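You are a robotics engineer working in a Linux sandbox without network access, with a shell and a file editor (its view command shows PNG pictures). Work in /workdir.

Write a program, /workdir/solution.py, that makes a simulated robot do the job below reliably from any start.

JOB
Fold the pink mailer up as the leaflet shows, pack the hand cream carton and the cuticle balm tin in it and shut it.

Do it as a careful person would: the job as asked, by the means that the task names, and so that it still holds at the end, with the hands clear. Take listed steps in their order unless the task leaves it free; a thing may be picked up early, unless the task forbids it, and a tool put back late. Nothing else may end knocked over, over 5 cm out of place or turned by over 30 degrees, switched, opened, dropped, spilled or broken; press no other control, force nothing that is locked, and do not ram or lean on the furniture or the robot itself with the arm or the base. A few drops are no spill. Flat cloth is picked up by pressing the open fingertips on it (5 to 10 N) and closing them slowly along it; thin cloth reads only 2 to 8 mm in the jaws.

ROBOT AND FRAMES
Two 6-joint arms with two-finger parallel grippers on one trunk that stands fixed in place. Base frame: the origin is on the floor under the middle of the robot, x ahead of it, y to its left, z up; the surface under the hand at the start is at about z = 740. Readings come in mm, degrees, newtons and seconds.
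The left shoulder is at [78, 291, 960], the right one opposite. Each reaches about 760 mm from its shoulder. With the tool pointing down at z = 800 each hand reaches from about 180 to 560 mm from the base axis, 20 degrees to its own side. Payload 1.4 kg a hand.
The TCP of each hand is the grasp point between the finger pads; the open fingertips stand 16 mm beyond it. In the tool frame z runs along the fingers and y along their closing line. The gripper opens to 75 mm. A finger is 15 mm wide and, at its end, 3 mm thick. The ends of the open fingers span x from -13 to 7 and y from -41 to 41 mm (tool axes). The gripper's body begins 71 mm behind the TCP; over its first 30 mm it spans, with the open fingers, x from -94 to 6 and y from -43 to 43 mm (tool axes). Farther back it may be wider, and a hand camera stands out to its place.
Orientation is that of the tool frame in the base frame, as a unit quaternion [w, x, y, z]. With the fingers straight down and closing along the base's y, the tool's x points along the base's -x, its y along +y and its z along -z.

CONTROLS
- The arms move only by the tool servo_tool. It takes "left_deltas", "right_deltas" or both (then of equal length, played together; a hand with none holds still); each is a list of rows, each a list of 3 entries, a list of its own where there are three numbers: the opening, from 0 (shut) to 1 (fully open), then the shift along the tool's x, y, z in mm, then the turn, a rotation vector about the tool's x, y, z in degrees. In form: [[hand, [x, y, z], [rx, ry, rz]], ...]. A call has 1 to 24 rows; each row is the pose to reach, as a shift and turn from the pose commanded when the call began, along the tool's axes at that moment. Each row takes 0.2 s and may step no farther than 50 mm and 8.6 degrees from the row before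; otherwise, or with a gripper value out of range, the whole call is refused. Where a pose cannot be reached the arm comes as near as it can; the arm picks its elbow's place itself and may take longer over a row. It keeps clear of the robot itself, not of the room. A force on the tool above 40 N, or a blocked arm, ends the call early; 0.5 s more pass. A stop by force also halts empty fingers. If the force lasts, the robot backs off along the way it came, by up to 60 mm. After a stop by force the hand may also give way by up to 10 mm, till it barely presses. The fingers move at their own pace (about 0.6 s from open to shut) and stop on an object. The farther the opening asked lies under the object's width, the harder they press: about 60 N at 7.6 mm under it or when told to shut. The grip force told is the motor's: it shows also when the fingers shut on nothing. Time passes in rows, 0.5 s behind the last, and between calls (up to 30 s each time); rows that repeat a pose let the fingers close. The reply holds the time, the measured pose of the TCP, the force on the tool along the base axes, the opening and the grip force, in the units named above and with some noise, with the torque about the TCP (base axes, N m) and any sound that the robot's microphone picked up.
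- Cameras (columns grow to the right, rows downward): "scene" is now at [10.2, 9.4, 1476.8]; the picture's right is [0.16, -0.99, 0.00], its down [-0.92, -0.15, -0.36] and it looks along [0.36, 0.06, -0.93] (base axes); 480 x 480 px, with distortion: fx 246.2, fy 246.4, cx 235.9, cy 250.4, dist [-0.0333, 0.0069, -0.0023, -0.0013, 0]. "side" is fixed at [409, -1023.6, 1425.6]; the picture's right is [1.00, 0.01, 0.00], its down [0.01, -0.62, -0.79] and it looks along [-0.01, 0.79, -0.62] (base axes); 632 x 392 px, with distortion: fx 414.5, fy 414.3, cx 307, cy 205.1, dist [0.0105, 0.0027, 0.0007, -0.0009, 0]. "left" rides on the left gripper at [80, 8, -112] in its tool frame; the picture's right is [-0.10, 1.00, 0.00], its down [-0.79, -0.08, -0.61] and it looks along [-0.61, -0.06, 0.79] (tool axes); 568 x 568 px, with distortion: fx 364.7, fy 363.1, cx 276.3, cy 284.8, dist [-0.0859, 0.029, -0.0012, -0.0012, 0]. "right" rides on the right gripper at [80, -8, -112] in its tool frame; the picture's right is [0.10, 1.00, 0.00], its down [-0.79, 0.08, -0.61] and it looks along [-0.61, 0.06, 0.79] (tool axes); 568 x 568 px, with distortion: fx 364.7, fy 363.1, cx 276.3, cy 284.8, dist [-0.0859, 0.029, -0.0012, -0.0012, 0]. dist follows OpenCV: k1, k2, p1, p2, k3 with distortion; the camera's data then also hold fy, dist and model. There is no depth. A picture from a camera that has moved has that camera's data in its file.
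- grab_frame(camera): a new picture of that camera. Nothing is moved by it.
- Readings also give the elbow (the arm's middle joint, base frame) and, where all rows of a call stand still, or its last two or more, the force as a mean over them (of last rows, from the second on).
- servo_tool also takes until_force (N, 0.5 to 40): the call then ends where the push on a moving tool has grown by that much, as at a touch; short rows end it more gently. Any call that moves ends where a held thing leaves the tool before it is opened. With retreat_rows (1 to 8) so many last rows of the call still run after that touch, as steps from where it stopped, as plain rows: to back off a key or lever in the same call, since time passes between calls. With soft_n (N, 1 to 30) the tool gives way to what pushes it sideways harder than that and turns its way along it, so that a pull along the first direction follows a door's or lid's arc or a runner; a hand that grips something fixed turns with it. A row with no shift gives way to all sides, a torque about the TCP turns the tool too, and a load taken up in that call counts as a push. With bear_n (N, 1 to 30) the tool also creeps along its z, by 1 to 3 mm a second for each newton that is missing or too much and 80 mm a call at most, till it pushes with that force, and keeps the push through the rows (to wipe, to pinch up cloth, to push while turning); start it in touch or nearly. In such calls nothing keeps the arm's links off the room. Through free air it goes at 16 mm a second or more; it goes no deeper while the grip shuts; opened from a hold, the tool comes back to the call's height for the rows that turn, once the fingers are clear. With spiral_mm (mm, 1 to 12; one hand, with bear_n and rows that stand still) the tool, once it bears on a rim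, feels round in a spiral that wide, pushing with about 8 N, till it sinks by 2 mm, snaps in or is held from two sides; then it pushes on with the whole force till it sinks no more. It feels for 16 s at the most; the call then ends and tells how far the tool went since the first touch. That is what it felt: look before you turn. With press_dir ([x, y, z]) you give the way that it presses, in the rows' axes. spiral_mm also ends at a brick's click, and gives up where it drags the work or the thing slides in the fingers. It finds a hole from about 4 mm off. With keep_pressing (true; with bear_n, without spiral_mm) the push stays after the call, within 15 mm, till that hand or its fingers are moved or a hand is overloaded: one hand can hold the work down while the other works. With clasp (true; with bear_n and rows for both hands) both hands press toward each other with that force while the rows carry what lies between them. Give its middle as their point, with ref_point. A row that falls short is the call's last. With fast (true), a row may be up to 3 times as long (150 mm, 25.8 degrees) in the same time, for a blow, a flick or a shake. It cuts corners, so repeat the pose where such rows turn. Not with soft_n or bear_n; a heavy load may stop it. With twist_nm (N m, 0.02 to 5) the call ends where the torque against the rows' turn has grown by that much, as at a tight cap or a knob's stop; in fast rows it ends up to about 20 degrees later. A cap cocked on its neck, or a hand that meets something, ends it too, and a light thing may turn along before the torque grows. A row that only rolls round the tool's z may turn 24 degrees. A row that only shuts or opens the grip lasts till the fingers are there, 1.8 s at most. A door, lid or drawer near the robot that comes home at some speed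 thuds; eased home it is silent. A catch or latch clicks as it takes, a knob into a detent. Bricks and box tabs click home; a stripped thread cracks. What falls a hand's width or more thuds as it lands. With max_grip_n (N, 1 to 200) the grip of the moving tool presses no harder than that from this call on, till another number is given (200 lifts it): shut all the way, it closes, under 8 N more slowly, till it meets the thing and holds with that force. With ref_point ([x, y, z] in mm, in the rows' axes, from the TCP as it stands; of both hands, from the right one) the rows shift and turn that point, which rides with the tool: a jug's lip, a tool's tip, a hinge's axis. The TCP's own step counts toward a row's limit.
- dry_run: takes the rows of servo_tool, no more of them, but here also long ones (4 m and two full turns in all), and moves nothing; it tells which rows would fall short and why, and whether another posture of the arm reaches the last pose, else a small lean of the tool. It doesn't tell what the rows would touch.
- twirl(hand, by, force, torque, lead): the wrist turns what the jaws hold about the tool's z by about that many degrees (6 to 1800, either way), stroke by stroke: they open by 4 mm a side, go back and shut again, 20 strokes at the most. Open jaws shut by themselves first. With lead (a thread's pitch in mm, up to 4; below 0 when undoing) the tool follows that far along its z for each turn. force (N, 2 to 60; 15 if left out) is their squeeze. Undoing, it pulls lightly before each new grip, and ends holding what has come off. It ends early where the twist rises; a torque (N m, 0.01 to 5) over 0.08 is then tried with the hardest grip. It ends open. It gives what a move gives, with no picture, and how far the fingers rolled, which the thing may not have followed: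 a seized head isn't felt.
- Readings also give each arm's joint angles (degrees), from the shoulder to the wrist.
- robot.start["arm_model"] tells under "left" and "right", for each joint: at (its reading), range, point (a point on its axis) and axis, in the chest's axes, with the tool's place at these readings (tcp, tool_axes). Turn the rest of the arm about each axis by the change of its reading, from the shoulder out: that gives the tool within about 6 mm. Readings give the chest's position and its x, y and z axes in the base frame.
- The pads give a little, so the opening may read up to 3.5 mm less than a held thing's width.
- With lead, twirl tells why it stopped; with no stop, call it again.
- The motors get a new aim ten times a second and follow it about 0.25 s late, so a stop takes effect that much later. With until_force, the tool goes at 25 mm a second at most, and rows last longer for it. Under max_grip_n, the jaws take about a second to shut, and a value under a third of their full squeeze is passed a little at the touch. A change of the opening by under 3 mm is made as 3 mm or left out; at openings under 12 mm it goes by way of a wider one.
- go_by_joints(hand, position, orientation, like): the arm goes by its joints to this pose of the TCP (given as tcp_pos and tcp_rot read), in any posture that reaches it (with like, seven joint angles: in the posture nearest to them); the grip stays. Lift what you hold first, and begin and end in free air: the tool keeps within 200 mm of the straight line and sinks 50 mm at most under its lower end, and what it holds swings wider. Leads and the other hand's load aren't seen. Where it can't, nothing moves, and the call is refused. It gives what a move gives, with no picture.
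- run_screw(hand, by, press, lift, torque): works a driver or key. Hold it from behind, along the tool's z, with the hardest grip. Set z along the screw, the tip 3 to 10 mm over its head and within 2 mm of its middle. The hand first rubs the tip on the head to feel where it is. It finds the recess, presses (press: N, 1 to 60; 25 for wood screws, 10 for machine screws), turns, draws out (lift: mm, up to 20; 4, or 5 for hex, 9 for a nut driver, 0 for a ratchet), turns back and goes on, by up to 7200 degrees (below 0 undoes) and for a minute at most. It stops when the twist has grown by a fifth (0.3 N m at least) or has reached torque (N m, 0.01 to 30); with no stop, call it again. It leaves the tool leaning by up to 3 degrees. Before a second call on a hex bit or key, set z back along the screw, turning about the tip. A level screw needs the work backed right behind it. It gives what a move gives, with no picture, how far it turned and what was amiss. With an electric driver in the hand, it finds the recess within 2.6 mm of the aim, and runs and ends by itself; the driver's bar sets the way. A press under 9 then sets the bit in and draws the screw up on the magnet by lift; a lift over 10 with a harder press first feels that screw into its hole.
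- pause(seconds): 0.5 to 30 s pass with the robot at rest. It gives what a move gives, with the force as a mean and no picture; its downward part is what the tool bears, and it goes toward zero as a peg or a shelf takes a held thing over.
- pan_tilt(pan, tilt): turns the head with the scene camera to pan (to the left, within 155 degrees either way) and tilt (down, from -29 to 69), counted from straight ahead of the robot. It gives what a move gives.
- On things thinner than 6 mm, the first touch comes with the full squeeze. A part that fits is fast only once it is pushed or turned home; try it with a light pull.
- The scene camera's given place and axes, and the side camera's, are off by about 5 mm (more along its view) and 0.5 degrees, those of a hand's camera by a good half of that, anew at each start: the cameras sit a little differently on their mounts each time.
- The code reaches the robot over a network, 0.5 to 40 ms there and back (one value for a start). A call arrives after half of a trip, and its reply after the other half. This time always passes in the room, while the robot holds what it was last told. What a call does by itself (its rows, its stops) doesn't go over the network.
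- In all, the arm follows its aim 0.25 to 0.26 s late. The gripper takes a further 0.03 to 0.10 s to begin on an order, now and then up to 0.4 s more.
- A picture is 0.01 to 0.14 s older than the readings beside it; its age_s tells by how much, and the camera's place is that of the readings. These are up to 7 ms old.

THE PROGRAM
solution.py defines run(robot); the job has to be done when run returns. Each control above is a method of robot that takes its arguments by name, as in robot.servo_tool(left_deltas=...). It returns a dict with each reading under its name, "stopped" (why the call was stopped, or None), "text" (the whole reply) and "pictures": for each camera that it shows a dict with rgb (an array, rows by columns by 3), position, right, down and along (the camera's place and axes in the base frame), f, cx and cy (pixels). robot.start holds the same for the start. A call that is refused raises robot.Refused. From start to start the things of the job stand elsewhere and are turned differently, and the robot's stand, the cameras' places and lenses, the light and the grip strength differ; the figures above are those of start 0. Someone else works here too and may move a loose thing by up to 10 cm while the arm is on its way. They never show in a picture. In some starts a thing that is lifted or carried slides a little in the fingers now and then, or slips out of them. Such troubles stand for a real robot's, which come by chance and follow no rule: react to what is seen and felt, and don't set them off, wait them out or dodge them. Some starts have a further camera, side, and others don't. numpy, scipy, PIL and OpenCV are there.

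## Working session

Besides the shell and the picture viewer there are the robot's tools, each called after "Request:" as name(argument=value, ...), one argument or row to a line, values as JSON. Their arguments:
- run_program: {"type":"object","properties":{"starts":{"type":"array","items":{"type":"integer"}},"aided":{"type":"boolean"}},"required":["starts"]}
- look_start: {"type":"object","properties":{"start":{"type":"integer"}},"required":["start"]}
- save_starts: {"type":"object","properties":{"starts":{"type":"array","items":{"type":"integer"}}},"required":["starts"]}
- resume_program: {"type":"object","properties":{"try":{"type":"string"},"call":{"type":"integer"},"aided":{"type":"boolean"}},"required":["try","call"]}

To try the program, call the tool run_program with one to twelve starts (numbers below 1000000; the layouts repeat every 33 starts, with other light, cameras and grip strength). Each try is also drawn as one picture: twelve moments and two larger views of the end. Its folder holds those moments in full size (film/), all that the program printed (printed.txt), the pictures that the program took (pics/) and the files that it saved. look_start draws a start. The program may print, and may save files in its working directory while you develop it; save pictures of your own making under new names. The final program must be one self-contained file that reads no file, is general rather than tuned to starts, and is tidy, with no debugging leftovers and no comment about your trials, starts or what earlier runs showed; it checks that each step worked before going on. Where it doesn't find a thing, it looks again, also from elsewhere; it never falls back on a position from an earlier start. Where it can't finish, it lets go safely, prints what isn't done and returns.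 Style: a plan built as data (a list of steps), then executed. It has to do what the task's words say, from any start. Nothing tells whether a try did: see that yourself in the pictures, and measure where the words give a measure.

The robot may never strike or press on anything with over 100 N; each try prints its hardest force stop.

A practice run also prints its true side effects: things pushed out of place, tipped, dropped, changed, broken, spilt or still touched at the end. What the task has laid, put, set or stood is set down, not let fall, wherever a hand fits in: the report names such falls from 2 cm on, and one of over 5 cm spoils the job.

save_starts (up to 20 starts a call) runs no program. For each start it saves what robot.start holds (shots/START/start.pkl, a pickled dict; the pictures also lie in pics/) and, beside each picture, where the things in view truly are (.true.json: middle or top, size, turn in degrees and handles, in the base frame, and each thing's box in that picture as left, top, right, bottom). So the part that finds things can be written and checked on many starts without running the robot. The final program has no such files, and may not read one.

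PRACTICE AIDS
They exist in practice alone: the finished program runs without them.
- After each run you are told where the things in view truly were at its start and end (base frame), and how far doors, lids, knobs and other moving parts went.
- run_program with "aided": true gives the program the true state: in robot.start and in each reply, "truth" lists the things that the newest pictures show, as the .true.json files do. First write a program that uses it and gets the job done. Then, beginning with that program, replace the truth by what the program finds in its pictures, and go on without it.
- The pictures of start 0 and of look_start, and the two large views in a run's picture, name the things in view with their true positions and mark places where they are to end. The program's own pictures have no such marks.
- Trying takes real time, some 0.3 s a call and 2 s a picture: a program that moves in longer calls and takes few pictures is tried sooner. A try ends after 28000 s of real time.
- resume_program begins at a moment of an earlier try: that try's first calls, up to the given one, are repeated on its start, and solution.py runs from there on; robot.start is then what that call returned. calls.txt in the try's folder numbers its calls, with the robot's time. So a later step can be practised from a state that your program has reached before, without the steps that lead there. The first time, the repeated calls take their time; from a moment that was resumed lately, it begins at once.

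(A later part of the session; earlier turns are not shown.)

Request:
run_program(
  starts=[48,60,61,62,63,64,65,66,67,68,69,70],
  aided=true,
)

```text
start 48: the program ran to its end; ended at 1195 s after 660 calls; force stops 0; side effects: none; picture: runs/099_start48/film.png
truly, at the start (base frame, mm): pink mailer middle [300.0, 59.0, 741.0], turned -54.0 degrees; hand cream carton middle [304.0, 309.0, 750.0], turned 70.0 degrees; pink mailer inside top [303.0, 61.0, 743.0], turned -54.0 degrees; cuticle balm tin middle [337.0, -224.0, 749.0], turned -44.0 degrees; pink mailer right front ear middle [298.0, -85.0, 741.0], turned to -0.0 degrees (shut 90.0, open 0.0); pink mailer left back ear middle [303.0, 203.0, 741.0], turned to 0.0 degrees (shut 90.0, open 0.0); pink mailer left lid wing middle [380.0, 247.0, 741.0], turned to 0.0 degrees (shut 90.0, open 0.0); pink mailer front wall middle [229.0, 7.0, 741.0], turned to 0.0 degrees (shut 90.0, open 0.0); pink mailer back wall middle [372.0, 111.0, 741.0], turned to -0.0 degrees (shut 90.0, open 0.0); pink mailer lid middle [441.0, 161.0, 741.0], turned to -0.0 degrees (shut 90.0, open 0.0); pink mailer right outer wall middle [374.0, -42.0, 741.0], turned to -0.0 degrees (shut 90.0, open 0.0); pink mailer right wall top middle [394.0, -70.0, 741.0], turned to 0.0 degrees (shut 90.0, open 0.0); pink mailer left outer wall middle [227.0, 160.0, 741.0], turned to -0.0 degrees (shut 90.0, open 0.0); pink mailer left wall top middle [206.0, 188.0, 741.0], turned to 0.0 degrees (shut 90.0, open 0.0); pink mailer right inner wall middle [414.0, -98.0, 741.0], turned to 0.0 degrees (shut 90.0, open 0.0); pink mailer tuck flap middle [508.0, 210.0, 741.0], turned to -0.0 degrees (shut 90.0, open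 0.0)
truly, at the end (base frame, mm): pink mailer middle [452.0, 29.0, 741.0], turned -89.0 degrees; hand cream carton middle [449.0, 63.0, 753.0], turned 1.0 degrees; cuticle balm tin middle [453.0, 7.0, 752.0], turned -13.0 degrees
truly, parts that move: pink mailer right front ear turns from 90 (shut) to 0 (open) degrees: -0 at the start, -7.8 to 153 on the way, 89.5 at the end; pink mailer left back ear turns from 90 (shut) to 0 (open) degrees: 0 at the start, -13.6 to 145.3 on the way, 89.5 at the end; pink mailer left lid wing turns from 90 (shut) to 0 (open) degrees: 0 at the start, 0 to 162 on the way, 96 at the end; pink mailer front wall turns from 90 (shut) to 0 (open) degrees: 0 at the start, -0.2 to 140.2 on the way, 89.4 at the end; pink mailer back wall turns from 90 (shut) to 0 (open) degrees: -0 at the start, -0.2 to 142.6 on the way, 90.9 at the end; pink mailer lid turns from 90 (shut) to 0 (open) degrees: -0 at the start, -5.2 to 91.5 on the way, 91.5 at the end; pink mailer right outer wall turns from 90 (shut) to 0 (open) degrees: -0 at the start, -0.1 to 90.5 on the way, 89.6 at the end; pink mailer right wall top turns from 90 (shut) to 0 (open) degrees: 0 at the start, -2.6 to 94.9 on the way, 92.7 at the end

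start 60: the program ran to its end; ended at 384 s after 260 calls; force stops 2, the hardest at 40 N; side effects: none; picture: runs/099_start60/film.png
truly, at the start (base frame, mm): pink mailer middle [511.0, -17.0, 741.0], turned 42.0 degrees; hand cream carton middle [706.0, 242.0, 750.0], turned -108.0 degrees; pink mailer inside top [509.0, -14.0, 743.0], turned 42.0 degrees; cuticle balm tin middle [648.0, -320.0, 749.0], turned -41.0 degrees; pink mailer tuck flap middle [341.0, 176.0, 741.0], turned to -0.0 degrees (shut 90.0, open 0.0); pink mailer right lid wing middle [474.0, 184.0, 741.0], turned to 0.0 degrees (shut 90.0, open 0.0); pink mailer left inner wall middle [366.0, -146.0, 741.0], turned to 0.0 degrees (shut 90.0, open 0.0)
truly, at the end (base frame, mm): pink mailer middle [511.0, -17.0, 741.0], turned 42.0 degrees; hand cream carton middle [722.0, 236.0, 750.0], turned -100.0 degrees; pink mailer inside top [509.0, -14.0, 743.0], turned 42.0 degrees; cuticle balm tin middle [648.0, -320.0, 749.0], turned -41.0 degrees; pink mailer tuck flap middle [341.0, 176.0, 741.0], turned to -0.0 degrees (shut 90.0, open 0.0); pink mailer left inner wall middle [366.0, -146.0, 741.0], turned to 0.0 degrees (shut 90.0, open 0.0)
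truly, parts that move: pink mailer tuck flap turns from 90 (shut) to 0 (open) degrees: -0 at the start, -0 to -0 on the way, -0 at the end; pink mailer right lid wing turns from 90 (shut) to 0 (open) degrees: 0 at the start, 0 to 0 on the way, 0 at the end; pink mailer left inner wall turns from 90 (shut) to 0 (open) degrees: 0 at the start, 0 to 0 on the way, 0 at the end; pink mailer lid turns from 90 (shut) to 0 (open) degrees: -0 at the start, -0 to -0 on the way, -0 at the end; pink mailer right back ear turns from 90 (shut) to 0 (open) degrees: 0 at the start, 0 to 0 on the way, 0 at the end; pink mailer back wall turns from 90 (shut) to 0 (open) degrees: -0 at the start, -0 to -0 on the way, -0 at the end; pink mailer left lid wing turns from 90 (shut) to 0 (open) degrees: 0 at the start, 0 to 0 on the way, 0 at the end; pink mailer right outer wall turns from 90 (shut) to 0 (open) degrees: -0 at the start, -0 to -0 on the way, -0 at the end
put the hand cream carton aside: stopped in row 15 (left hand): the force on the tool passed its limit at 40 N (the readings are from after the stop); the commanded pose is now the measured one
put the hand cream carton aside: stopped in row 15 (left hand): the force on the tool passed its limit at 40 N (the readings are from after the stop); the commanded pose is now the measured one
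Stopped: could not put the hand cream carton aside. Not done: put the hand cream carton aside; put the cuticle balm tin aside; lay the blank sideways; lift the front wall; lift the tuck flap; raise the back wall; fold the front and the back wall up; turn the box to face the robot; lift the left side; lift the right side; fold the left ears in; fold the right ears in; set the walls upright; raise the left side; raise the right side; roll the left side in; roll the right side in; pack the hand cream carton; pack the cuticle balm tin; fold the left wing; fold the right wing; fold the tuck flap; bend the lid forwards; shut the lid.

start 61: the program ran to its end; ended at 1254 s after 697 calls; force stops 1, the hardest at 40 N; side effects: none; picture: runs/099_start61/film.png
truly, at the start (base frame, mm): pink mailer middle [454.0, 17.0, 741.0], turned -60.0 degrees; hand cream carton middle [680.0, 358.0, 750.0], turned -60.0 degrees; pink mailer inside top [458.0, 19.0, 743.0], turned -60.0 degrees; cuticle balm tin middle [566.0, -309.0, 749.0], turned -163.0 degrees; pink mailer left wall top middle [374.0, 156.0, 741.0], turned to 0.0 degrees (shut 90.0, open 0.0); pink mailer left inner wall middle [357.0, 185.0, 741.0], turned to 0.0 degrees (shut 90.0, open 0.0); pink mailer left outer wall middle [392.0, 125.0, 741.0], turned to -0.0 degrees (shut 90.0, open 0.0); pink mailer left front ear middle [322.0, 73.0, 741.0], turned to -0.0 degrees (shut 90.0, open 0.0); pink mailer front wall middle [378.0, -27.0, 741.0], turned to 0.0 degrees (shut 90.0, open 0.0); pink mailer right front ear middle [437.0, -126.0, 741.0], turned to -0.0 degrees (shut 90.0, open 0.0); pink mailer left back ear middle [472.0, 160.0, 741.0], turned to 0.0 degrees (shut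 90.0, open 0.0); pink mailer right outer wall middle [517.0, -91.0, 741.0], turned to -0.0 degrees (shut 90.0, open 0.0); pink mailer left lid wing middle [553.0, 196.0, 741.0], turned to 0.0 degrees (shut 90.0, open 0.0); pink mailer back wall middle [530.0, 61.0, 741.0], turned to -0.0 degrees (shut 90.0, open 0.0); pink mailer right wall top middle [534.0, -121.0, 741.0], turned to 0.0 degrees (shut 90.0, open 0.0); pink mailer right inner wall middle [551.0, -151.0, 741.0], turned to 0.0 degrees (shut 90.0, open 0.0)
truly, at the end (base frame, mm): pink mailer middle [463.0, 12.0, 741.0], turned -85.0 degrees; hand cream carton middle [458.0, 47.0, 753.0], turned 5.0 degrees; pink mailer inside top [467.0, 13.0, 743.0], turned -85.0 degrees; cuticle balm tin middle [468.0, -12.0, 752.0], turned -160.0 degrees
truly, parts that move: pink mailer left wall top turns from 90 (shut) to 0 (open) degrees: 0 at the start, -2.6 to 93 on the way, 90.6 at the end; pink mailer left inner wall turns from 90 (shut) to 0 (open) degrees: 0 at the start, 0 to 133 on the way, 88.7 at the end; pink mailer left outer wall turns from 90 (shut) to 0 (open) degrees: -0 at the start, -1.7 to 90.4 on the way, 89.6 at the end; pink mailer left front ear turns from 90 (shut) to 0 (open) degrees: -0 at the start, -5.9 to 145.4 on the way, 89.5 at the end; pink mailer front wall turns from 90 (shut) to 0 (open) degrees: 0 at the start, 0 to 138.9 on the way, 89.4 at the end; pink mailer right front ear turns from 90 (shut) to 0 (open) degrees: -0 at the start, -5.9 to 150.3 on the way, 89.5 at the end; pink mailer left back ear turns from 90 (shut) to 0 (open) degrees: 0 at the start, -15.6 to 148.9 on the way, 89.5 at the end; pink mailer right outer wall turns from 90 (shut) to 0 (open)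 degrees: -0 at the start, -0.2 to 90.5 on the way, 89.6 at the end
lift the right side: stopped in row 13 (right hand): the force on the tool passed its limit at 40 N (the readings are from after the stop); the commanded pose is now the measured one

start 62: the program ran to its end; ended at 1277 s after 716 calls; force stops 0; side effects: none; picture: runs/099_start62/film.png
truly, at the start (base frame, mm): pink mailer middle [429.0, 98.0, 741.0], turned -79.0 degrees; hand cream carton middle [581.0, 365.0, 750.0], turned 95.0 degrees; pink mailer inside top [433.0, 98.0, 743.0], turned -79.0 degrees; cuticle balm tin middle [341.0, -161.0, 749.0], turned -153.0 degrees; pink mailer left front ear middle [322.0, 194.0, 741.0], turned to -0.0 degrees (shut 90.0, open 0.0); pink mailer left inner wall middle [392.0, 288.0, 741.0], turned to 0.0 degrees (shut 90.0, open 0.0); pink mailer left wall top middle [398.0, 255.0, 741.0], turned to 0.0 degrees (shut 90.0, open 0.0); pink mailer left outer wall middle [405.0, 220.0, 741.0], turned to -0.0 degrees (shut 90.0, open 0.0); pink mailer front wall middle [343.0, 81.0, 741.0], turned to 0.0 degrees (shut 90.0, open 0.0); pink mailer left back ear middle [492.0, 227.0, 741.0], turned to 0.0 degrees (shut 90.0, open 0.0); pink mailer back wall middle [515.0, 115.0, 741.0], turned to -0.0 degrees (shut 90.0, open 0.0); pink mailer left lid wing middle [580.0, 235.0, 741.0], turned to 0.0 degrees (shut 90.0, open 0.0); pink mailer right front ear middle [366.0, -32.0, 741.0], turned to -0.0 degrees (shut 90.0, open 0.0); pink mailer right outer wall middle [453.0, -25.0, 741.0], turned to -0.0 degrees (shut 90.0, open 0.0); pink mailer lid middle [600.0, 131.0, 741.0], turned to -0.0 degrees (shut 90.0, open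 0.0); pink mailer right back ear middle [536.0, 2.0, 741.0], turned to 0.0 degrees (shut 90.0, open 0.0)
truly, at the end (base frame, mm): pink mailer middle [429.0, 10.0, 741.0], turned -90.0 degrees; hand cream carton middle [427.0, 46.0, 753.0], turned 0.0 degrees; pink mailer inside top [433.0, 10.0, 743.0], turned -90.0 degrees; cuticle balm tin middle [426.0, -15.0, 752.0], turned -179.0 degrees
truly, parts that move: pink mailer left front ear turns from 90 (shut) to 0 (open) degrees: -0 at the start, -7 to 148 on the way, 89.5 at the end; pink mailer left inner wall turns from 90 (shut) to 0 (open) degrees: 0 at the start, 0 to 131.5 on the way, 92 at the end; pink mailer left wall top turns from 90 (shut) to 0 (open) degrees: 0 at the start, -2.8 to 89.1 on the way, 87.3 at the end; pink mailer left outer wall turns from 90 (shut) to 0 (open) degrees: -0 at the start, -0.1 to 90.4 on the way, 89.6 at the end; pink mailer front wall turns from 90 (shut) to 0 (open) degrees: 0 at the start, 0 to 139.8 on the way, 89.3 at the end; pink mailer left back ear turns from 90 (shut) to 0 (open) degrees: 0 at the start, -13.4 to 143.1 on the way, 89.5 at the end; pink mailer back wall turns from 90 (shut) to 0 (open) degrees: -0 at the start, -0.4 to 142.5 on the way, 90.9 at the end; pink mailer left lid wing turns from 90 (shut) to 0 (open) degrees: 0 at the start, 0 to 159.1 on the way, 94.3 at the end
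pack the hand cream carton: stopped in row 5 (left hand): the held thing left the tool; the commanded pose is now the measured one

start 63: the program ran to its end; ended at 1239 s after 687 calls; force stops 1, the hardest at 40 N; side effects: none; picture: runs/099_start63/film.png
truly, at the start (base frame, mm): pink mailer middle [485.0, -23.0, 741.0], turned 136.0 degrees; hand cream carton middle [438.0, 234.0, 750.0], turned 102.0 degrees; pink mailer inside top [483.0, -26.0, 743.0], turned 136.0 degrees; cuticle balm tin middle [370.0, -339.0, 749.0], turned -117.0 degrees; pink mailer right inner wall middle [346.0, 112.0, 741.0], turned to 0.0 degrees (shut 90.0, open 0.0); pink mailer right wall top middle [370.0, 88.0, 741.0], turned to 0.0 degrees (shut 90.0, open 0.0); pink mailer right outer wall middle [395.0, 63.0, 741.0], turned to -0.0 degrees (shut 90.0, open 0.0); pink mailer right back ear middle [342.0, -6.0, 741.0], turned to 0.0 degrees (shut 90.0, open 0.0); pink mailer right front ear middle [463.0, 119.0, 741.0], turned to -0.0 degrees (shut 90.0, open 0.0); pink mailer right lid wing middle [288.0, -76.0, 741.0], turned to 0.0 degrees (shut 90.0, open 0.0); pink mailer back wall middle [424.0, -87.0, 741.0], turned to -0.0 degrees (shut 90.0, open 0.0); pink mailer front wall middle [546.0, 40.0, 741.0], turned to 0.0 degrees (shut 90.0, open 0.0); pink mailer lid middle [364.0, -149.0, 741.0], turned to -0.0 degrees (shut 90.0, open 0.0); pink mailer tuck flap middle [306.0, -208.0, 741.0], turned to -0.0 degrees (shut 90.0, open 0.0); pink mailer left back ear middle [508.0, -166.0, 741.0], turned to 0.0 degrees (shut 90.0, open 0.0); pink mailer left outer wall middle [575.0, -110.0, 741.0], turned to -0.0 degrees (shut 90.0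, open 0.0)
truly, at the end (base frame, mm): pink mailer middle [431.0, 0.0, 741.0], turned -89.0 degrees; pink mailer inside top [435.0, 0.0, 743.0], turned -89.0 degrees; cuticle balm tin middle [429.0, -28.0, 752.0], turned -109.0 degrees
truly, parts that move: pink mailer right inner wall turns from 90 (shut) to 0 (open) degrees: 0 at the start, 0 to 137.4 on the way, 86.9 at the end; pink mailer right wall top turns from 90 (shut) to 0 (open) degrees: 0 at the start, -3.3 to 94.1 on the way, 92.4 at the end; pink mailer right outer wall turns from 90 (shut) to 0 (open) degrees: -0 at the start, -0.2 to 90.5 on the way, 89.6 at the end; pink mailer right back ear turns from 90 (shut) to 0 (open) degrees: 0 at the start, -13.3 to 143.3 on the way, 89.5 at the end; pink mailer right front ear turns from 90 (shut) to 0 (open) degrees: -0 at the start, -6.1 to 149 on the way, 89.5 at the end; pink mailer right lid wing turns from 90 (shut) to 0 (open) degrees: 0 at the start, 0 to 159.5 on the way, 94.6 at the end; pink mailer back wall turns from 90 (shut) to 0 (open) degrees: -0 at the start, -0.1 to 142.5 on the way, 90.9 at the end; pink mailer front wall turns from 90 (shut) to 0 (open) degrees: 0 at the start, -0.1 to 139 on the way, 89.3 at the end
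raise the back wall: stopped in row 9 (left hand): the force on the tool passed its limit at 40 N (the readings are from after the stop); the commanded pose is now the measured one

start 64: the program ran to its end; ended at 1170 s after 645 calls; force stops 0; side effects: none; picture: runs/099_start64/film.png
truly, at the start (base frame, mm): pink mailer middle [402.0, -100.0, 741.0], turned -87.0 degrees; hand cream carton middle [422.0, 283.0, 750.0], turned -98.0 degrees; pink mailer inside top [406.0, -100.0, 743.0], turned -87.0 degrees; cuticle balm tin middle [566.0, -281.0, 749.0], turned 94.0 degrees; pink mailer left inner wall middle [391.0, 94.0, 741.0], turned to 0.0 degrees (shut 90.0, open 0.0); pink mailer left wall top middle [393.0, 59.0, 741.0], turned to 0.0 degrees (shut 90.0, open 0.0); pink mailer left front ear middle [309.0, 10.0, 741.0], turned to -0.0 degrees (shut 90.0, open 0.0); pink mailer left outer wall middle [395.0, 25.0, 741.0], turned to -0.0 degrees (shut 90.0, open 0.0); pink mailer left back ear middle [482.0, 20.0, 741.0], turned to 0.0 degrees (shut 90.0, open 0.0); pink mailer front wall middle [315.0, -105.0, 741.0], turned to 0.0 degrees (shut 90.0, open 0.0); pink mailer back wall middle [491.0, -95.0, 741.0], turned to -0.0 degrees (shut 90.0, open 0.0); pink mailer left lid wing middle [571.0, 15.0, 741.0], turned to 0.0 degrees (shut 90.0, open 0.0); pink mailer right inner wall middle [414.0, -294.0, 741.0], turned to 0.0 degrees (shut 90.0, open 0.0); pink mailer lid middle [577.0, -90.0, 741.0], turned to -0.0 degrees (shut 90.0, open 0.0); pink mailer right front ear middle [323.0, -220.0, 741.0], turned to -0.0 degrees (shut 90.0, open 0.0); pink mailer right wall top middle [412.0, -260.0, 741.0], turned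 to 0.0 degrees (shut 90.0, open 0.0)
truly, at the end (base frame, mm): pink mailer middle [443.0, 7.0, 741.0], turned -91.0 degrees; hand cream carton middle [438.0, 40.0, 753.0], turned 179.0 degrees; pink mailer inside top [447.0, 7.0, 743.0], turned -91.0 degrees; cuticle balm tin middle [445.0, -17.0, 752.0], turned 138.0 degrees
truly, parts that move: pink mailer left inner wall turns from 90 (shut) to 0 (open) degrees: 0 at the start, 0 to 131.1 on the way, 96 at the end; pink mailer left wall top turns from 90 (shut) to 0 (open) degrees: 0 at the start, -3.2 to 85.3 on the way, 83.3 at the end; pink mailer left front ear turns from 90 (shut) to 0 (open) degrees: -0 at the start, -7.2 to 148 on the way, 89.5 at the end; pink mailer left outer wall turns from 90 (shut) to 0 (open) degrees: -0 at the start, -0.1 to 90.4 on the way, 89.6 at the end; pink mailer left back ear turns from 90 (shut) to 0 (open) degrees: 0 at the start, -11.6 to 145.1 on the way, 89.5 at the end; pink mailer front wall turns from 90 (shut) to 0 (open) degrees: 0 at the start, 0 to 139.9 on the way, 89.3 at the end; pink mailer back wall turns from 90 (shut) to 0 (open) degrees: -0 at the start, -0.4 to 141.7 on the way, 90.9 at the end; pink mailer left lid wing turns from 90 (shut) to 0 (open) degrees: 0 at the start, 0 to 163.6 on the way, 95.5 at the end

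start 65: the program ran to its end; ended at 1157 s after 627 calls; force stops 0; side effects: none; picture: runs/099_start65/film.png
truly, at the start (base frame, mm): pink mailer middle [424.0, -33.0, 741.0], turned -81.0 degrees; hand cream carton middle [510.0, 248.0, 750.0], turned -178.0 degrees; pink mailer inside top [427.0, -32.0, 743.0], turned -81.0 degrees; cuticle balm tin middle [546.0, -325.0, 749.0], turned -139.0 degrees; pink mailer left front ear middle [320.0, 68.0, 741.0], turned to -0.0 degrees (shut 90.0, open 0.0); pink mailer front wall middle [337.0, -46.0, 741.0], turned to 0.0 degrees (shut 90.0, open 0.0); pink mailer left outer wall middle [404.0, 91.0, 741.0], turned to -0.0 degrees (shut 90.0, open 0.0); pink mailer left wall top middle [399.0, 125.0, 741.0], turned to 0.0 degrees (shut 90.0, open 0.0); pink mailer left inner wall middle [393.0, 159.0, 741.0], turned to 0.0 degrees (shut 90.0, open 0.0); pink mailer left back ear middle [491.0, 94.0, 741.0], turned to 0.0 degrees (shut 90.0, open 0.0); pink mailer right front ear middle [356.0, -160.0, 741.0], turned to -0.0 degrees (shut 90.0, open 0.0); pink mailer back wall middle [511.0, -19.0, 741.0], turned to -0.0 degrees (shut 90.0, open 0.0); pink mailer right outer wall middle [443.0, -156.0, 741.0], turned to -0.0 degrees (shut 90.0, open 0.0); pink mailer right inner wall middle [454.0, -224.0, 741.0], turned to 0.0 degrees (shut 90.0, open 0.0); pink mailer right wall top middle [448.0, -191.0, 741.0], turned to 0.0 degrees (shut 90.0, open 0.0); pink mailer left lid wing middle [580.0, 98.0, 741.0], turned to 0.0 degrees (shut 90.0, open 0.0)
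truly, at the end (base frame, mm): pink mailer middle [437.0, -3.0, 741.0], turned -87.0 degrees; hand cream carton middle [431.0, 29.0, 753.0], turned -177.0 degrees; pink mailer inside top [441.0, -3.0, 743.0], turned -87.0 degrees; cuticle balm tin middle [437.0, -30.0, 752.0], turned -133.0 degrees
truly, parts that move: pink mailer left front ear turns from 90 (shut) to 0 (open) degrees: -0 at the start, -6.9 to 149 on the way, 89.5 at the end; pink mailer front wall turns from 90 (shut) to 0 (open) degrees: 0 at the start, 0 to 139.8 on the way, 89.4 at the end; pink mailer left outer wall turns from 90 (shut) to 0 (open) degrees: -0 at the start, -0.2 to 90.4 on the way, 89.6 at the end; pink mailer left wall top turns from 90 (shut) to 0 (open) degrees: 0 at the start, -2.7 to 85.1 on the way, 83.6 at the end; pink mailer left inner wall turns from 90 (shut) to 0 (open) degrees: 0 at the start, 0 to 132.9 on the way, 95.7 at the end; pink mailer left back ear turns from 90 (shut) to 0 (open) degrees: 0 at the start, -13.3 to 149.7 on the way, 89.5 at the end; pink mailer right front ear turns from 90 (shut) to 0 (open) degrees: -0 at the start, -6.9 to 146.2 on the way, 89.5 at the end; pink mailer back wall turns from 90 (shut) to 0 (open) degrees: -0 at the start, -0.4 to 142.5 on the way, 90.9 at the end

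start 66: the program ran to its end; ended at 1212 s after 658 calls; force stops 1, the hardest at 40 N; side effects: none; picture: runs/099_start66/film.png
truly, at the start (base frame, mm): pink mailer middle [294.0, 53.0, 741.0], turned -39.0 degrees; hand cream carton middle [205.0, 356.0, 750.0], turned -161.0 degrees; pink mailer inside top [297.0, 56.0, 743.0], turned -39.0 degrees; cuticle balm tin middle [430.0, -261.0, 749.0], turned 11.0 degrees; pink mailer left lid wing middle [321.0, 256.0, 741.0], turned to 0.0 degrees (shut 90.0, open 0.0); pink mailer left back ear middle [259.0, 193.0, 741.0], turned to 0.0 degrees (shut 90.0, open 0.0); pink mailer lid middle [403.0, 190.0, 741.0], turned to -0.0 degrees (shut 90.0, open 0.0); pink mailer back wall middle [349.0, 122.0, 741.0], turned to -0.0 degrees (shut 90.0, open 0.0); pink mailer front wall middle [239.0, -15.0, 741.0], turned to 0.0 degrees (shut 90.0, open 0.0); pink mailer right front ear middle [330.0, -86.0, 741.0], turned to -0.0 degrees (shut 90.0, open 0.0); pink mailer tuck flap middle [455.0, 254.0, 741.0], turned to -0.0 degrees (shut 90.0, open 0.0); pink mailer left outer wall middle [197.0, 131.0, 741.0], turned to -0.0 degrees (shut 90.0, open 0.0); pink mailer right outer wall middle [392.0, -25.0, 741.0], turned to -0.0 degrees (shut 90.0, open 0.0); pink mailer left wall top middle [169.0, 153.0, 741.0], turned to -0.0 degrees (shut 90.0, open 0.0); pink mailer right lid wing middle [486.0, 124.0, 741.0], turned to 0.0 degrees (shut 90.0, open 0.0); pink mailer right wall top middle [419.0, -46.0, 741.0], turned to 0.0 degrees (shut 90.0, open 0.0)
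truly, at the end (base frame, mm): pink mailer middle [436.0, 13.0, 741.0], turned -89.0 degrees; hand cream carton middle [436.0, 46.0, 753.0], turned 1.0 degrees; pink mailer inside top [440.0, 13.0, 743.0], turned -89.0 degrees; cuticle balm tin middle [434.0, -14.0, 752.0], turned 7.0 degrees; leaflet middle [683.0, -493.0, 873.0], turned -100.0 degrees
truly, parts that move: pink mailer left lid wing turns from 90 (shut) to 0 (open) degrees: 0 at the start, 0 to 161.8 on the way, 96.1 at the end; pink mailer left back ear turns from 90 (shut) to 0 (open) degrees: 0 at the start, -15.5 to 146.9 on the way, 89.5 at the end; pink mailer lid turns from 90 (shut) to 0 (open) degrees: -0 at the start, -5.4 to 91.5 on the way, 91.5 at the end; pink mailer back wall turns from 90 (shut) to 0 (open) degrees: -0 at the start, -0.1 to 143.5 on the way, 90.9 at the end; pink mailer front wall turns from 90 (shut) to 0 (open) degrees: 0 at the start, -0.1 to 138.8 on the way, 89.4 at the end; pink mailer right front ear turns from 90 (shut) to 0 (open) degrees: -0 at the start, -5.8 to 148.7 on the way, 89.5 at the end; pink mailer tuck flap turns from 90 (shut) to 0 (open) degrees: -0 at the start, -0 to 111.1 on the way, 88.1 at the end; pink mailer left outer wall turns from 90 (shut) to 0 (open) degrees: -0 at the start, -0.2 to 90.4 on the way, 89.6 at the end
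lay the blank sideways: stopped in row 11 (right hand): the force on the tool passed its limit at 40 N (the readings are from after the stop); the commanded pose is now the measured one

start 67: the program ran to its end; ended at 1173 s after 616 calls; force stops 0; side effects: none; picture: runs/099_start67/film.png
truly, at the start (base frame, mm): pink mailer middle [389.0, 54.0, 741.0], turned -93.0 degrees; hand cream carton middle [630.0, 233.0, 750.0], turned 1.0 degrees; pink mailer inside top [393.0, 54.0, 743.0], turned -93.0 degrees; cuticle balm tin middle [442.0, -331.0, 749.0], turned 108.0 degrees; pink mailer right front ear middle [297.0, -57.0, 741.0], turned to -0.0 degrees (shut 90.0, open 0.0); pink mailer right wall top middle [382.0, -106.0, 741.0], turned to 0.0 degrees (shut 90.0, open 0.0); pink mailer right inner wall middle [380.0, -140.0, 741.0], turned to 0.0 degrees (shut 90.0, open 0.0); pink mailer right outer wall middle [383.0, -71.0, 741.0], turned to -0.0 degrees (shut 90.0, open 0.0); pink mailer right back ear middle [470.0, -65.0, 741.0], turned to 0.0 degrees (shut 90.0, open 0.0); pink mailer front wall middle [301.0, 58.0, 741.0], turned to 0.0 degrees (shut 90.0, open 0.0); pink mailer back wall middle [477.0, 50.0, 741.0], turned to -0.0 degrees (shut 90.0, open 0.0); pink mailer right lid wing middle [559.0, -59.0, 741.0], turned to 0.0 degrees (shut 90.0, open 0.0); pink mailer left inner wall middle [398.0, 248.0, 741.0], turned to 0.0 degrees (shut 90.0, open 0.0); pink mailer left front ear middle [308.0, 173.0, 741.0], turned to -0.0 degrees (shut 90.0, open 0.0); pink mailer lid middle [563.0, 46.0, 741.0], turned to -0.0 degrees (shut 90.0, open 0.0); pink mailer left outer wall middle [395.0, 179.0, 741.0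], turned to -0.0 degrees (shut 90.0, open 0.0)
truly, at the end (base frame, mm): pink mailer middle [441.0, 12.0, 741.0], turned -89.0 degrees; hand cream carton middle [436.0, 48.0, 753.0], turned 1.0 degrees; pink mailer inside top [445.0, 12.0, 743.0], turned -89.0 degrees; cuticle balm tin middle [441.0, -12.0, 752.0], turned 114.0 degrees
truly, parts that move: pink mailer right front ear turns from 90 (shut) to 0 (open) degrees: -0 at the start, -6.7 to 148.9 on the way, 89.5 at the end; pink mailer right wall top turns from 90 (shut) to 0 (open) degrees: 0 at the start, -3.3 to 94.6 on the way, 92.7 at the end; pink mailer right inner wall turns from 90 (shut) to 0 (open) degrees: 0 at the start, 0 to 137.9 on the way, 86.7 at the end; pink mailer right outer wall turns from 90 (shut) to 0 (open) degrees: -0 at the start, -0.1 to 90.5 on the way, 89.6 at the end; pink mailer right back ear turns from 90 (shut) to 0 (open) degrees: 0 at the start, -10.9 to 144.8 on the way, 89.5 at the end; pink mailer front wall turns from 90 (shut) to 0 (open) degrees: 0 at the start, -0.1 to 139.6 on the way, 89.4 at the end; pink mailer back wall turns from 90 (shut) to 0 (open) degrees: -0 at the start, -0.7 to 141.4 on the way, 90.9 at the end; pink mailer right lid wing turns from 90 (shut) to 0 (open) degrees: 0 at the start, 0 to 160.1 on the way, 94.9 at the end

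start 68: the program ran to its end; ended at 1270 s after 657 calls; force stops 0; side effects: none; picture: runs/099_start68/film.png
truly, at the start (base frame, mm): pink mailer middle [328.0, 94.0, 741.0], turned -107.0 degrees; hand cream carton middle [351.0, 494.0, 750.0], turned 76.0 degrees; pink mailer inside top [332.0, 93.0, 743.0], turned -107.0 degrees; cuticle balm tin middle [417.0, -168.0, 749.0], turned -22.0 degrees; pink mailer right outer wall middle [292.0, -25.0, 741.0], turned to -0.0 degrees (shut 90.0, open 0.0); pink mailer right wall top middle [281.0, -58.0, 741.0], turned to 0.0 degrees (shut 90.0, open 0.0); pink mailer right front ear middle [212.0, 10.0, 741.0], turned to -0.0 degrees (shut 90.0, open 0.0); pink mailer right inner wall middle [271.0, -91.0, 741.0], turned to 0.0 degrees (shut 90.0, open 0.0); pink mailer right back ear middle [377.0, -41.0, 741.0], turned to 0.0 degrees (shut 90.0, open 0.0); pink mailer front wall middle [244.0, 120.0, 741.0], turned to 0.0 degrees (shut 90.0, open 0.0); pink mailer back wall middle [413.0, 69.0, 741.0], turned to -0.0 degrees (shut 90.0, open 0.0); pink mailer right lid wing middle [465.0, -57.0, 741.0], turned to 0.0 degrees (shut 90.0, open 0.0); pink mailer lid middle [495.0, 43.0, 741.0], turned to -0.0 degrees (shut 90.0, open 0.0); pink mailer left front ear middle [279.0, 230.0, 741.0], turned to -0.0 degrees (shut 90.0, open 0.0); pink mailer left outer wall middle [365.0, 214.0, 741.0], turned to -0.0 degrees (shut 90.0, open 0.0); pink mailer left back ear middle [445.0, 179.0, 741.0], turned to 0.0 degrees (shut 90.0, open 0.0)
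truly, at the end (base frame, mm): pink mailer middle [426.0, 6.0, 741.0], turned -91.0 degrees; hand cream carton middle [425.0, 39.0, 753.0], turned -1.0 degrees; cuticle balm tin middle [425.0, -19.0, 752.0], turned -42.0 degrees
truly, parts that move: pink mailer right outer wall turns from 90 (shut) to 0 (open) degrees: -0 at the start, -0.2 to 90.5 on the way, 89.6 at the end; pink mailer right wall top turns from 90 (shut) to 0 (open) degrees: 0 at the start, -3.1 to 94.1 on the way, 92.8 at the end; pink mailer right front ear turns from 90 (shut) to 0 (open) degrees: -0 at the start, -7.1 to 151.5 on the way, 89.5 at the end; pink mailer right inner wall turns from 90 (shut) to 0 (open) degrees: 0 at the start, 0 to 136.9 on the way, 86.5 at the end; pink mailer right back ear turns from 90 (shut) to 0 (open) degrees: 0 at the start, -15 to 145.3 on the way, 89.5 at the end; pink mailer front wall turns from 90 (shut) to 0 (open) degrees: 0 at the start, 0 to 139.9 on the way, 89.3 at the end; pink mailer back wall turns from 90 (shut) to 0 (open) degrees: -0 at the start, -0.1 to 143.3 on the way, 90.9 at the end; pink mailer right lid wing turns from 90 (shut) to 0 (open) degrees: 0 at the start, 0 to 161.4 on the way, 95.3 at the end

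start 69: the program ran to its end; ended at 1178 s after 645 calls; force stops 0; side effects: none; picture: runs/099_start69/film.png
truly, at the start (base frame, mm): pink mailer middle [443.0, 228.0, 741.0], turned -180.0 degrees; hand cream carton middle [481.0, 438.0, 750.0], turned -85.0 degrees; pink mailer inside top [443.0, 224.0, 743.0], turned -180.0 degrees; cuticle balm tin middle [474.0, -142.0, 749.0], turned 23.0 degrees; pink mailer right front ear middle [328.0, 315.0, 741.0], turned to -0.0 degrees (shut 90.0, open 0.0); pink mailer tuck flap middle [444.0, -29.0, 741.0], turned to -0.0 degrees (shut 90.0, open 0.0); pink mailer front wall middle [443.0, 316.0, 741.0], turned to 0.0 degrees (shut 90.0, open 0.0); pink mailer right inner wall middle [249.0, 227.0, 741.0], turned to -0.0 degrees (shut 90.0, open 0.0)
truly, at the end (base frame, mm): pink mailer middle [429.0, -11.0, 741.0], turned -89.0 degrees; hand cream carton middle [428.0, 23.0, 753.0], turned -180.0 degrees; pink mailer inside top [433.0, -11.0, 743.0], turned -89.0 degrees; cuticle balm tin middle [425.0, -37.0, 752.0], turned 5.0 degrees
truly, parts that move: pink mailer right front ear turns from 90 (shut) to 0 (open) degrees: -0 at the start, -6.8 to 150.6 on the way, 89.5 at the end; pink mailer tuck flap turns from 90 (shut) to 0 (open) degrees: -0 at the start, -0.5 to 116.8 on the way, 88.1 at the end; pink mailer front wall turns from 90 (shut) to 0 (open) degrees: 0 at the start, 0 to 139.7 on the way, 89.3 at the end; pink mailer right inner wall turns from 90 (shut) to 0 (open) degrees: -0 at the start, -0 to 136 on the way, 89.5 at the end; pink mailer right wall top turns from 90 (shut) to 0 (open) degrees: -0 at the start, -3.2 to 91.3 on the way, 89.8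 at the end; pink mailer right outer wall turns from 90 (shut) to 0 (open) degrees: -0 at the start, -0.3 to 90.5 on the way, 89.6 at the end; pink mailer left front ear turns from 90 (shut) to 0 (open) degrees: -0 at the start, -6.8 to 151.5 on the way, 89.5 at the end; pink mailer right back ear turns from 90 (shut) to 0 (open) degrees: 0 at the start, -13.7 to 143.9 on the way, 89.5 at the end

start 70: the program ran to its end; ended at 1205 s after 647 calls; force stops 0; side effects: none; picture: runs/099_start70/film.png
truly, at the start (base frame, mm): pink mailer middle [282.0, 25.0, 741.0], turned -118.0 degrees; hand cream carton middle [222.0, 319.0, 750.0], turned 94.0 degrees; pink mailer inside top [285.0, 23.0, 743.0], turned -118.0 degrees; cuticle balm tin middle [411.0, -252.0, 749.0], turned 1.0 degrees; pink mailer left front ear middle [260.0, 167.0, 741.0], turned to -0.0 degrees (shut 90.0, open 0.0); pink mailer left outer wall middle [341.0, 135.0, 741.0], turned to -0.0 degrees (shut 90.0, open 0.0); pink mailer left wall top middle [358.0, 166.0, 741.0], turned to 0.0 degrees (shut 90.0, open 0.0); pink mailer left inner wall middle [374.0, 196.0, 741.0], turned to 0.0 degrees (shut 90.0, open 0.0); pink mailer front wall middle [205.0, 67.0, 741.0], turned to 0.0 degrees (shut 90.0, open 0.0); pink mailer left back ear middle [413.0, 85.0, 741.0], turned to 0.0 degrees (shut 90.0, open 0.0); pink mailer back wall middle [359.0, -17.0, 741.0], turned to -0.0 degrees (shut 90.0, open 0.0); pink mailer left lid wing middle [486.0, 34.0, 741.0], turned to 0.0 degrees (shut 90.0, open 0.0); pink mailer right front ear middle [151.0, -35.0, 741.0], turned to -0.0 degrees (shut 90.0, open 0.0); pink mailer right lid wing middle [385.0,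 -151.0, 741.0], turned to 0.0 degrees (shut 90.0, open 0.0); pink mailer right inner wall middle [189.0, -146.0, 741.0], turned to 0.0 degrees (shut 90.0, open 0.0); pink mailer right outer wall middle [222.0, -85.0, 741.0], turned to -0.0 degrees (shut 90.0, open 0.0)
truly, at the end (base frame, mm): pink mailer middle [445.0, 2.0, 741.0], turned -87.0 degrees; hand cream carton middle [446.0, 36.0, 753.0], turned -178.0 degrees; pink mailer inside top [449.0, 3.0, 743.0], turned -87.0 degrees; cuticle balm tin middle [443.0, -23.0, 752.0], turned -5.0 degrees
truly, parts that move: pink mailer left front ear turns from 90 (shut) to 0 (open) degrees: -0 at the start, -6 to 148.6 on the way, 89.5 at the end; pink mailer left outer wall turns from 90 (shut) to 0 (open) degrees: -0 at the start, -0.2 to 90.4 on the way, 89.6 at the end; pink mailer left wall top turns from 90 (shut) to 0 (open) degrees: 0 at the start, -2.8 to 88.3 on the way, 86.3 at the end; pink mailer left inner wall turns from 90 (shut) to 0 (open) degrees: 0 at the start, 0 to 129.4 on the way, 93 at the end; pink mailer front wall turns from 90 (shut) to 0 (open) degrees: 0 at the start, 0 to 139 on the way, 89.3 at the end; pink mailer left back ear turns from 90 (shut) to 0 (open) degrees: 0 at the start, -13.4 to 148.1 on the way, 89.5 at the end; pink mailer back wall turns from 90 (shut) to 0 (open) degrees: -0 at the start, -0 to 142.6 on the way, 90.9 at the end; pink mailer left lid wing turns from 90 (shut) to 0 (open) degrees: 0 at the start, 0 to 164.7 on the way, 97.7 at the end
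```

```bash
cd /workdir && ./lg.sh 099_start60 | cut -c1-400; for s in 48 61 62 63 64 65 66 67 68 69 70; do echo -n "$s: "; grep -c STEP runs/099_start$s/log.txt; grep ' look ' runs/099_start$s/log.txt | tail -1 | cut -c1-300; done
```

```text
== runs/099_start60

0 find blank calibrate: ton0.74/11 tin0.67/9 65 offset [-2.7 -7.1 -1.2] 65 blank [508.3 -24.1 40.8] edge 300.0 lead right carton [705 231 72] true [708.7 230.8 -109.2] lm tin [641 -326 0] true [638.9 -329.9 -42.2] [508 -24 41]
71 put hand cream carton aside: ton0.94/5 ton0.73/4 [508 -24 41]
88 put hand cream carton aside: ton0.94/4 ton0.74/4 [508 -24 41]
105 put hand cream carton aside: ton0.93/6 ton0.72/4 [508 -24 41]
122 put hand cream carton aside: ton0.93/4 ton0.73/4 [508 -24 41]
139 put hand cream carton aside: ton0.93/5 ton0.73/4 [508 -24 41]
155 put hand cream carton aside: ton0.93/5 ton0.73/5 [508 -24 41]
172 put hand cream carton aside: ton0.93/7 ton0.72/4 [508 -24 41]
189 put hand cream carton aside: ton0.93/5 ton0.71/4 [508 -24 41]
202 put hand cream carton aside: ton0.93/5 ton0.71/4 [508 -24 41]
216 put hand cream carton aside: ton0.93/6 221 !! ['row 15 (left hand): 40 N  [508 -24 41]
232 put hand cream carton aside: ton0.71/4 [508 -24 41]
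240 put hand cream carton aside: ton0.93/5 248 !! ['row 15 (left hand): 40 N  [508 -24 41] 259 PRINT Stopped: could not put the hand cream carton aside. Not done: put the hand cream carton aside; put the cuticle balm tin  260 END
48: 31
659   look 1.4s  [447.1  23.5 270.2] err[ 0.2 -0.4  0.1] front=89 back~91 lid=92 tuck~90 LFE=90 LBE=90 LW=96 LO=90 LT=83(+3) LI=96 RFE=90 RBE~90 RW=96(+5) RO=90 RT=93(-7) RI=87(+7)
61: 33
696   look 1.4s  [447.5   4.3 274. ] err[0.1 0.  0.5] front~90 back~91 lid~86 tuck~87 LFE=90 LBE=90 LW=95 LO=90 LT=91(-5) LI=89(+5) RFE=90 RBE=90 RW=98(+5) RO=90 RT=90(-4) RI=89(+5)
62: 34
715   look 1.3s  [439.6   4.  269.2] err[-0.2  0.7  0.4] front~89 back~91 lid~94 tuck~90 LFE=90 LBE=90 LW=94(+3) LO=90 LT=87 LI=92 RFE=90 RBE=90 RW=94(+6) RO=90 RT=92(-6) RI=87(+7)
63: 33
686   look 1.3s  [434.3  -0.8 271. ] err[-0.3  0.1 -0.2] front~89 back~92 lid=92 tuck~90 LFE=90 LBE=90 LW=95 LO=90 LT=90(-4) LI=89(+5) RFE=90 RBE=90 RW=95(+3) RO=90 RT=92(-6) RI=87(+7)
64: 31
644   look 1.3s  [440.2   9.4 269.6] err[ 0.3 -0.9 -0. ] front~89 back~91 lid~94 tuck~90 LFE=90 LBE=90 LW=96 LO=90 LT=83(+3) LI=96 RFE=90 RBE=90 RW=96(+3) RO=90 RT=90(-4) RI=89(+5)
65: 30
626   look 1.3s  [438.9   0.8 273.4] err[-0.1 -0.   0.1] front~89 back~91 lid~93 tuck~90 LFE=90 LBE=90 LW=96(+3) LO=90 LT=84 LI=96 RFE=90 RBE=90 RW=98(+4) RO=90 RT=91(-5) RI=88(+6)
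66: 31
657   look 1.4s  [439.    4.9 270.2] err[-0.6 -2.   0.1] front~89 back~91 lid~92 tuck~90 LFE=90 LBE=90 LW=96 LO=90 LT=89(-3) LI=90(+4) RFE=90 RBE=90 RW=95(+5) RO=90 RT=93(-7) RI=86(+8)
67: 30
615   look 1.4s  [435.2  10.5 270.7] err[-0.6  0.1  0.1] front~89 back~92 lid~93 tuck~90 LFE=90 LBE=90 LW=93 LO=90 LT=80(+6) LI=99(-5) RFE=90 RBE=90 RW=95(+4) RO=90 RT=93(-7) RI=87(+7)
68: 32
656   look 1.3s  [433.7  18.3 270.9] err[-2.2 -0.5  0.3] front=89 back~91 lid=92 tuck~90 LFE=90 LBE=90 LW=96 LO=90 LT=91(-5) LI=88(+6) RFE=90 RBE~90 RW=95(+3) RO=90 RT=93(-7) RI=86(+8)
69: 29
644   look 1.4s  [440.8  -9.4 272.1] err[-1.1  0.5 -0.5] front~89 back~91 lid~94 tuck~90 LFE=90 LBE=90 LW=96 LO=90 LT=83(+3) LI=96 RFE=90 RBE=90 RW=96(+6) RO=90 RT=90(-4) RI=90(+4)
70: 31
646   look 1.4s  [440.8  -4.3 271.7] err[0.5 1.9 0.5] front~89 back~91 lid=92 tuck~90 LFE=90 LBE=90 LW=98 LO=90 LT=86 LI=93 RFE=90 RBE=90 RW=93(+3) RO=90 RT=93(-7) RI=86(+8)
```

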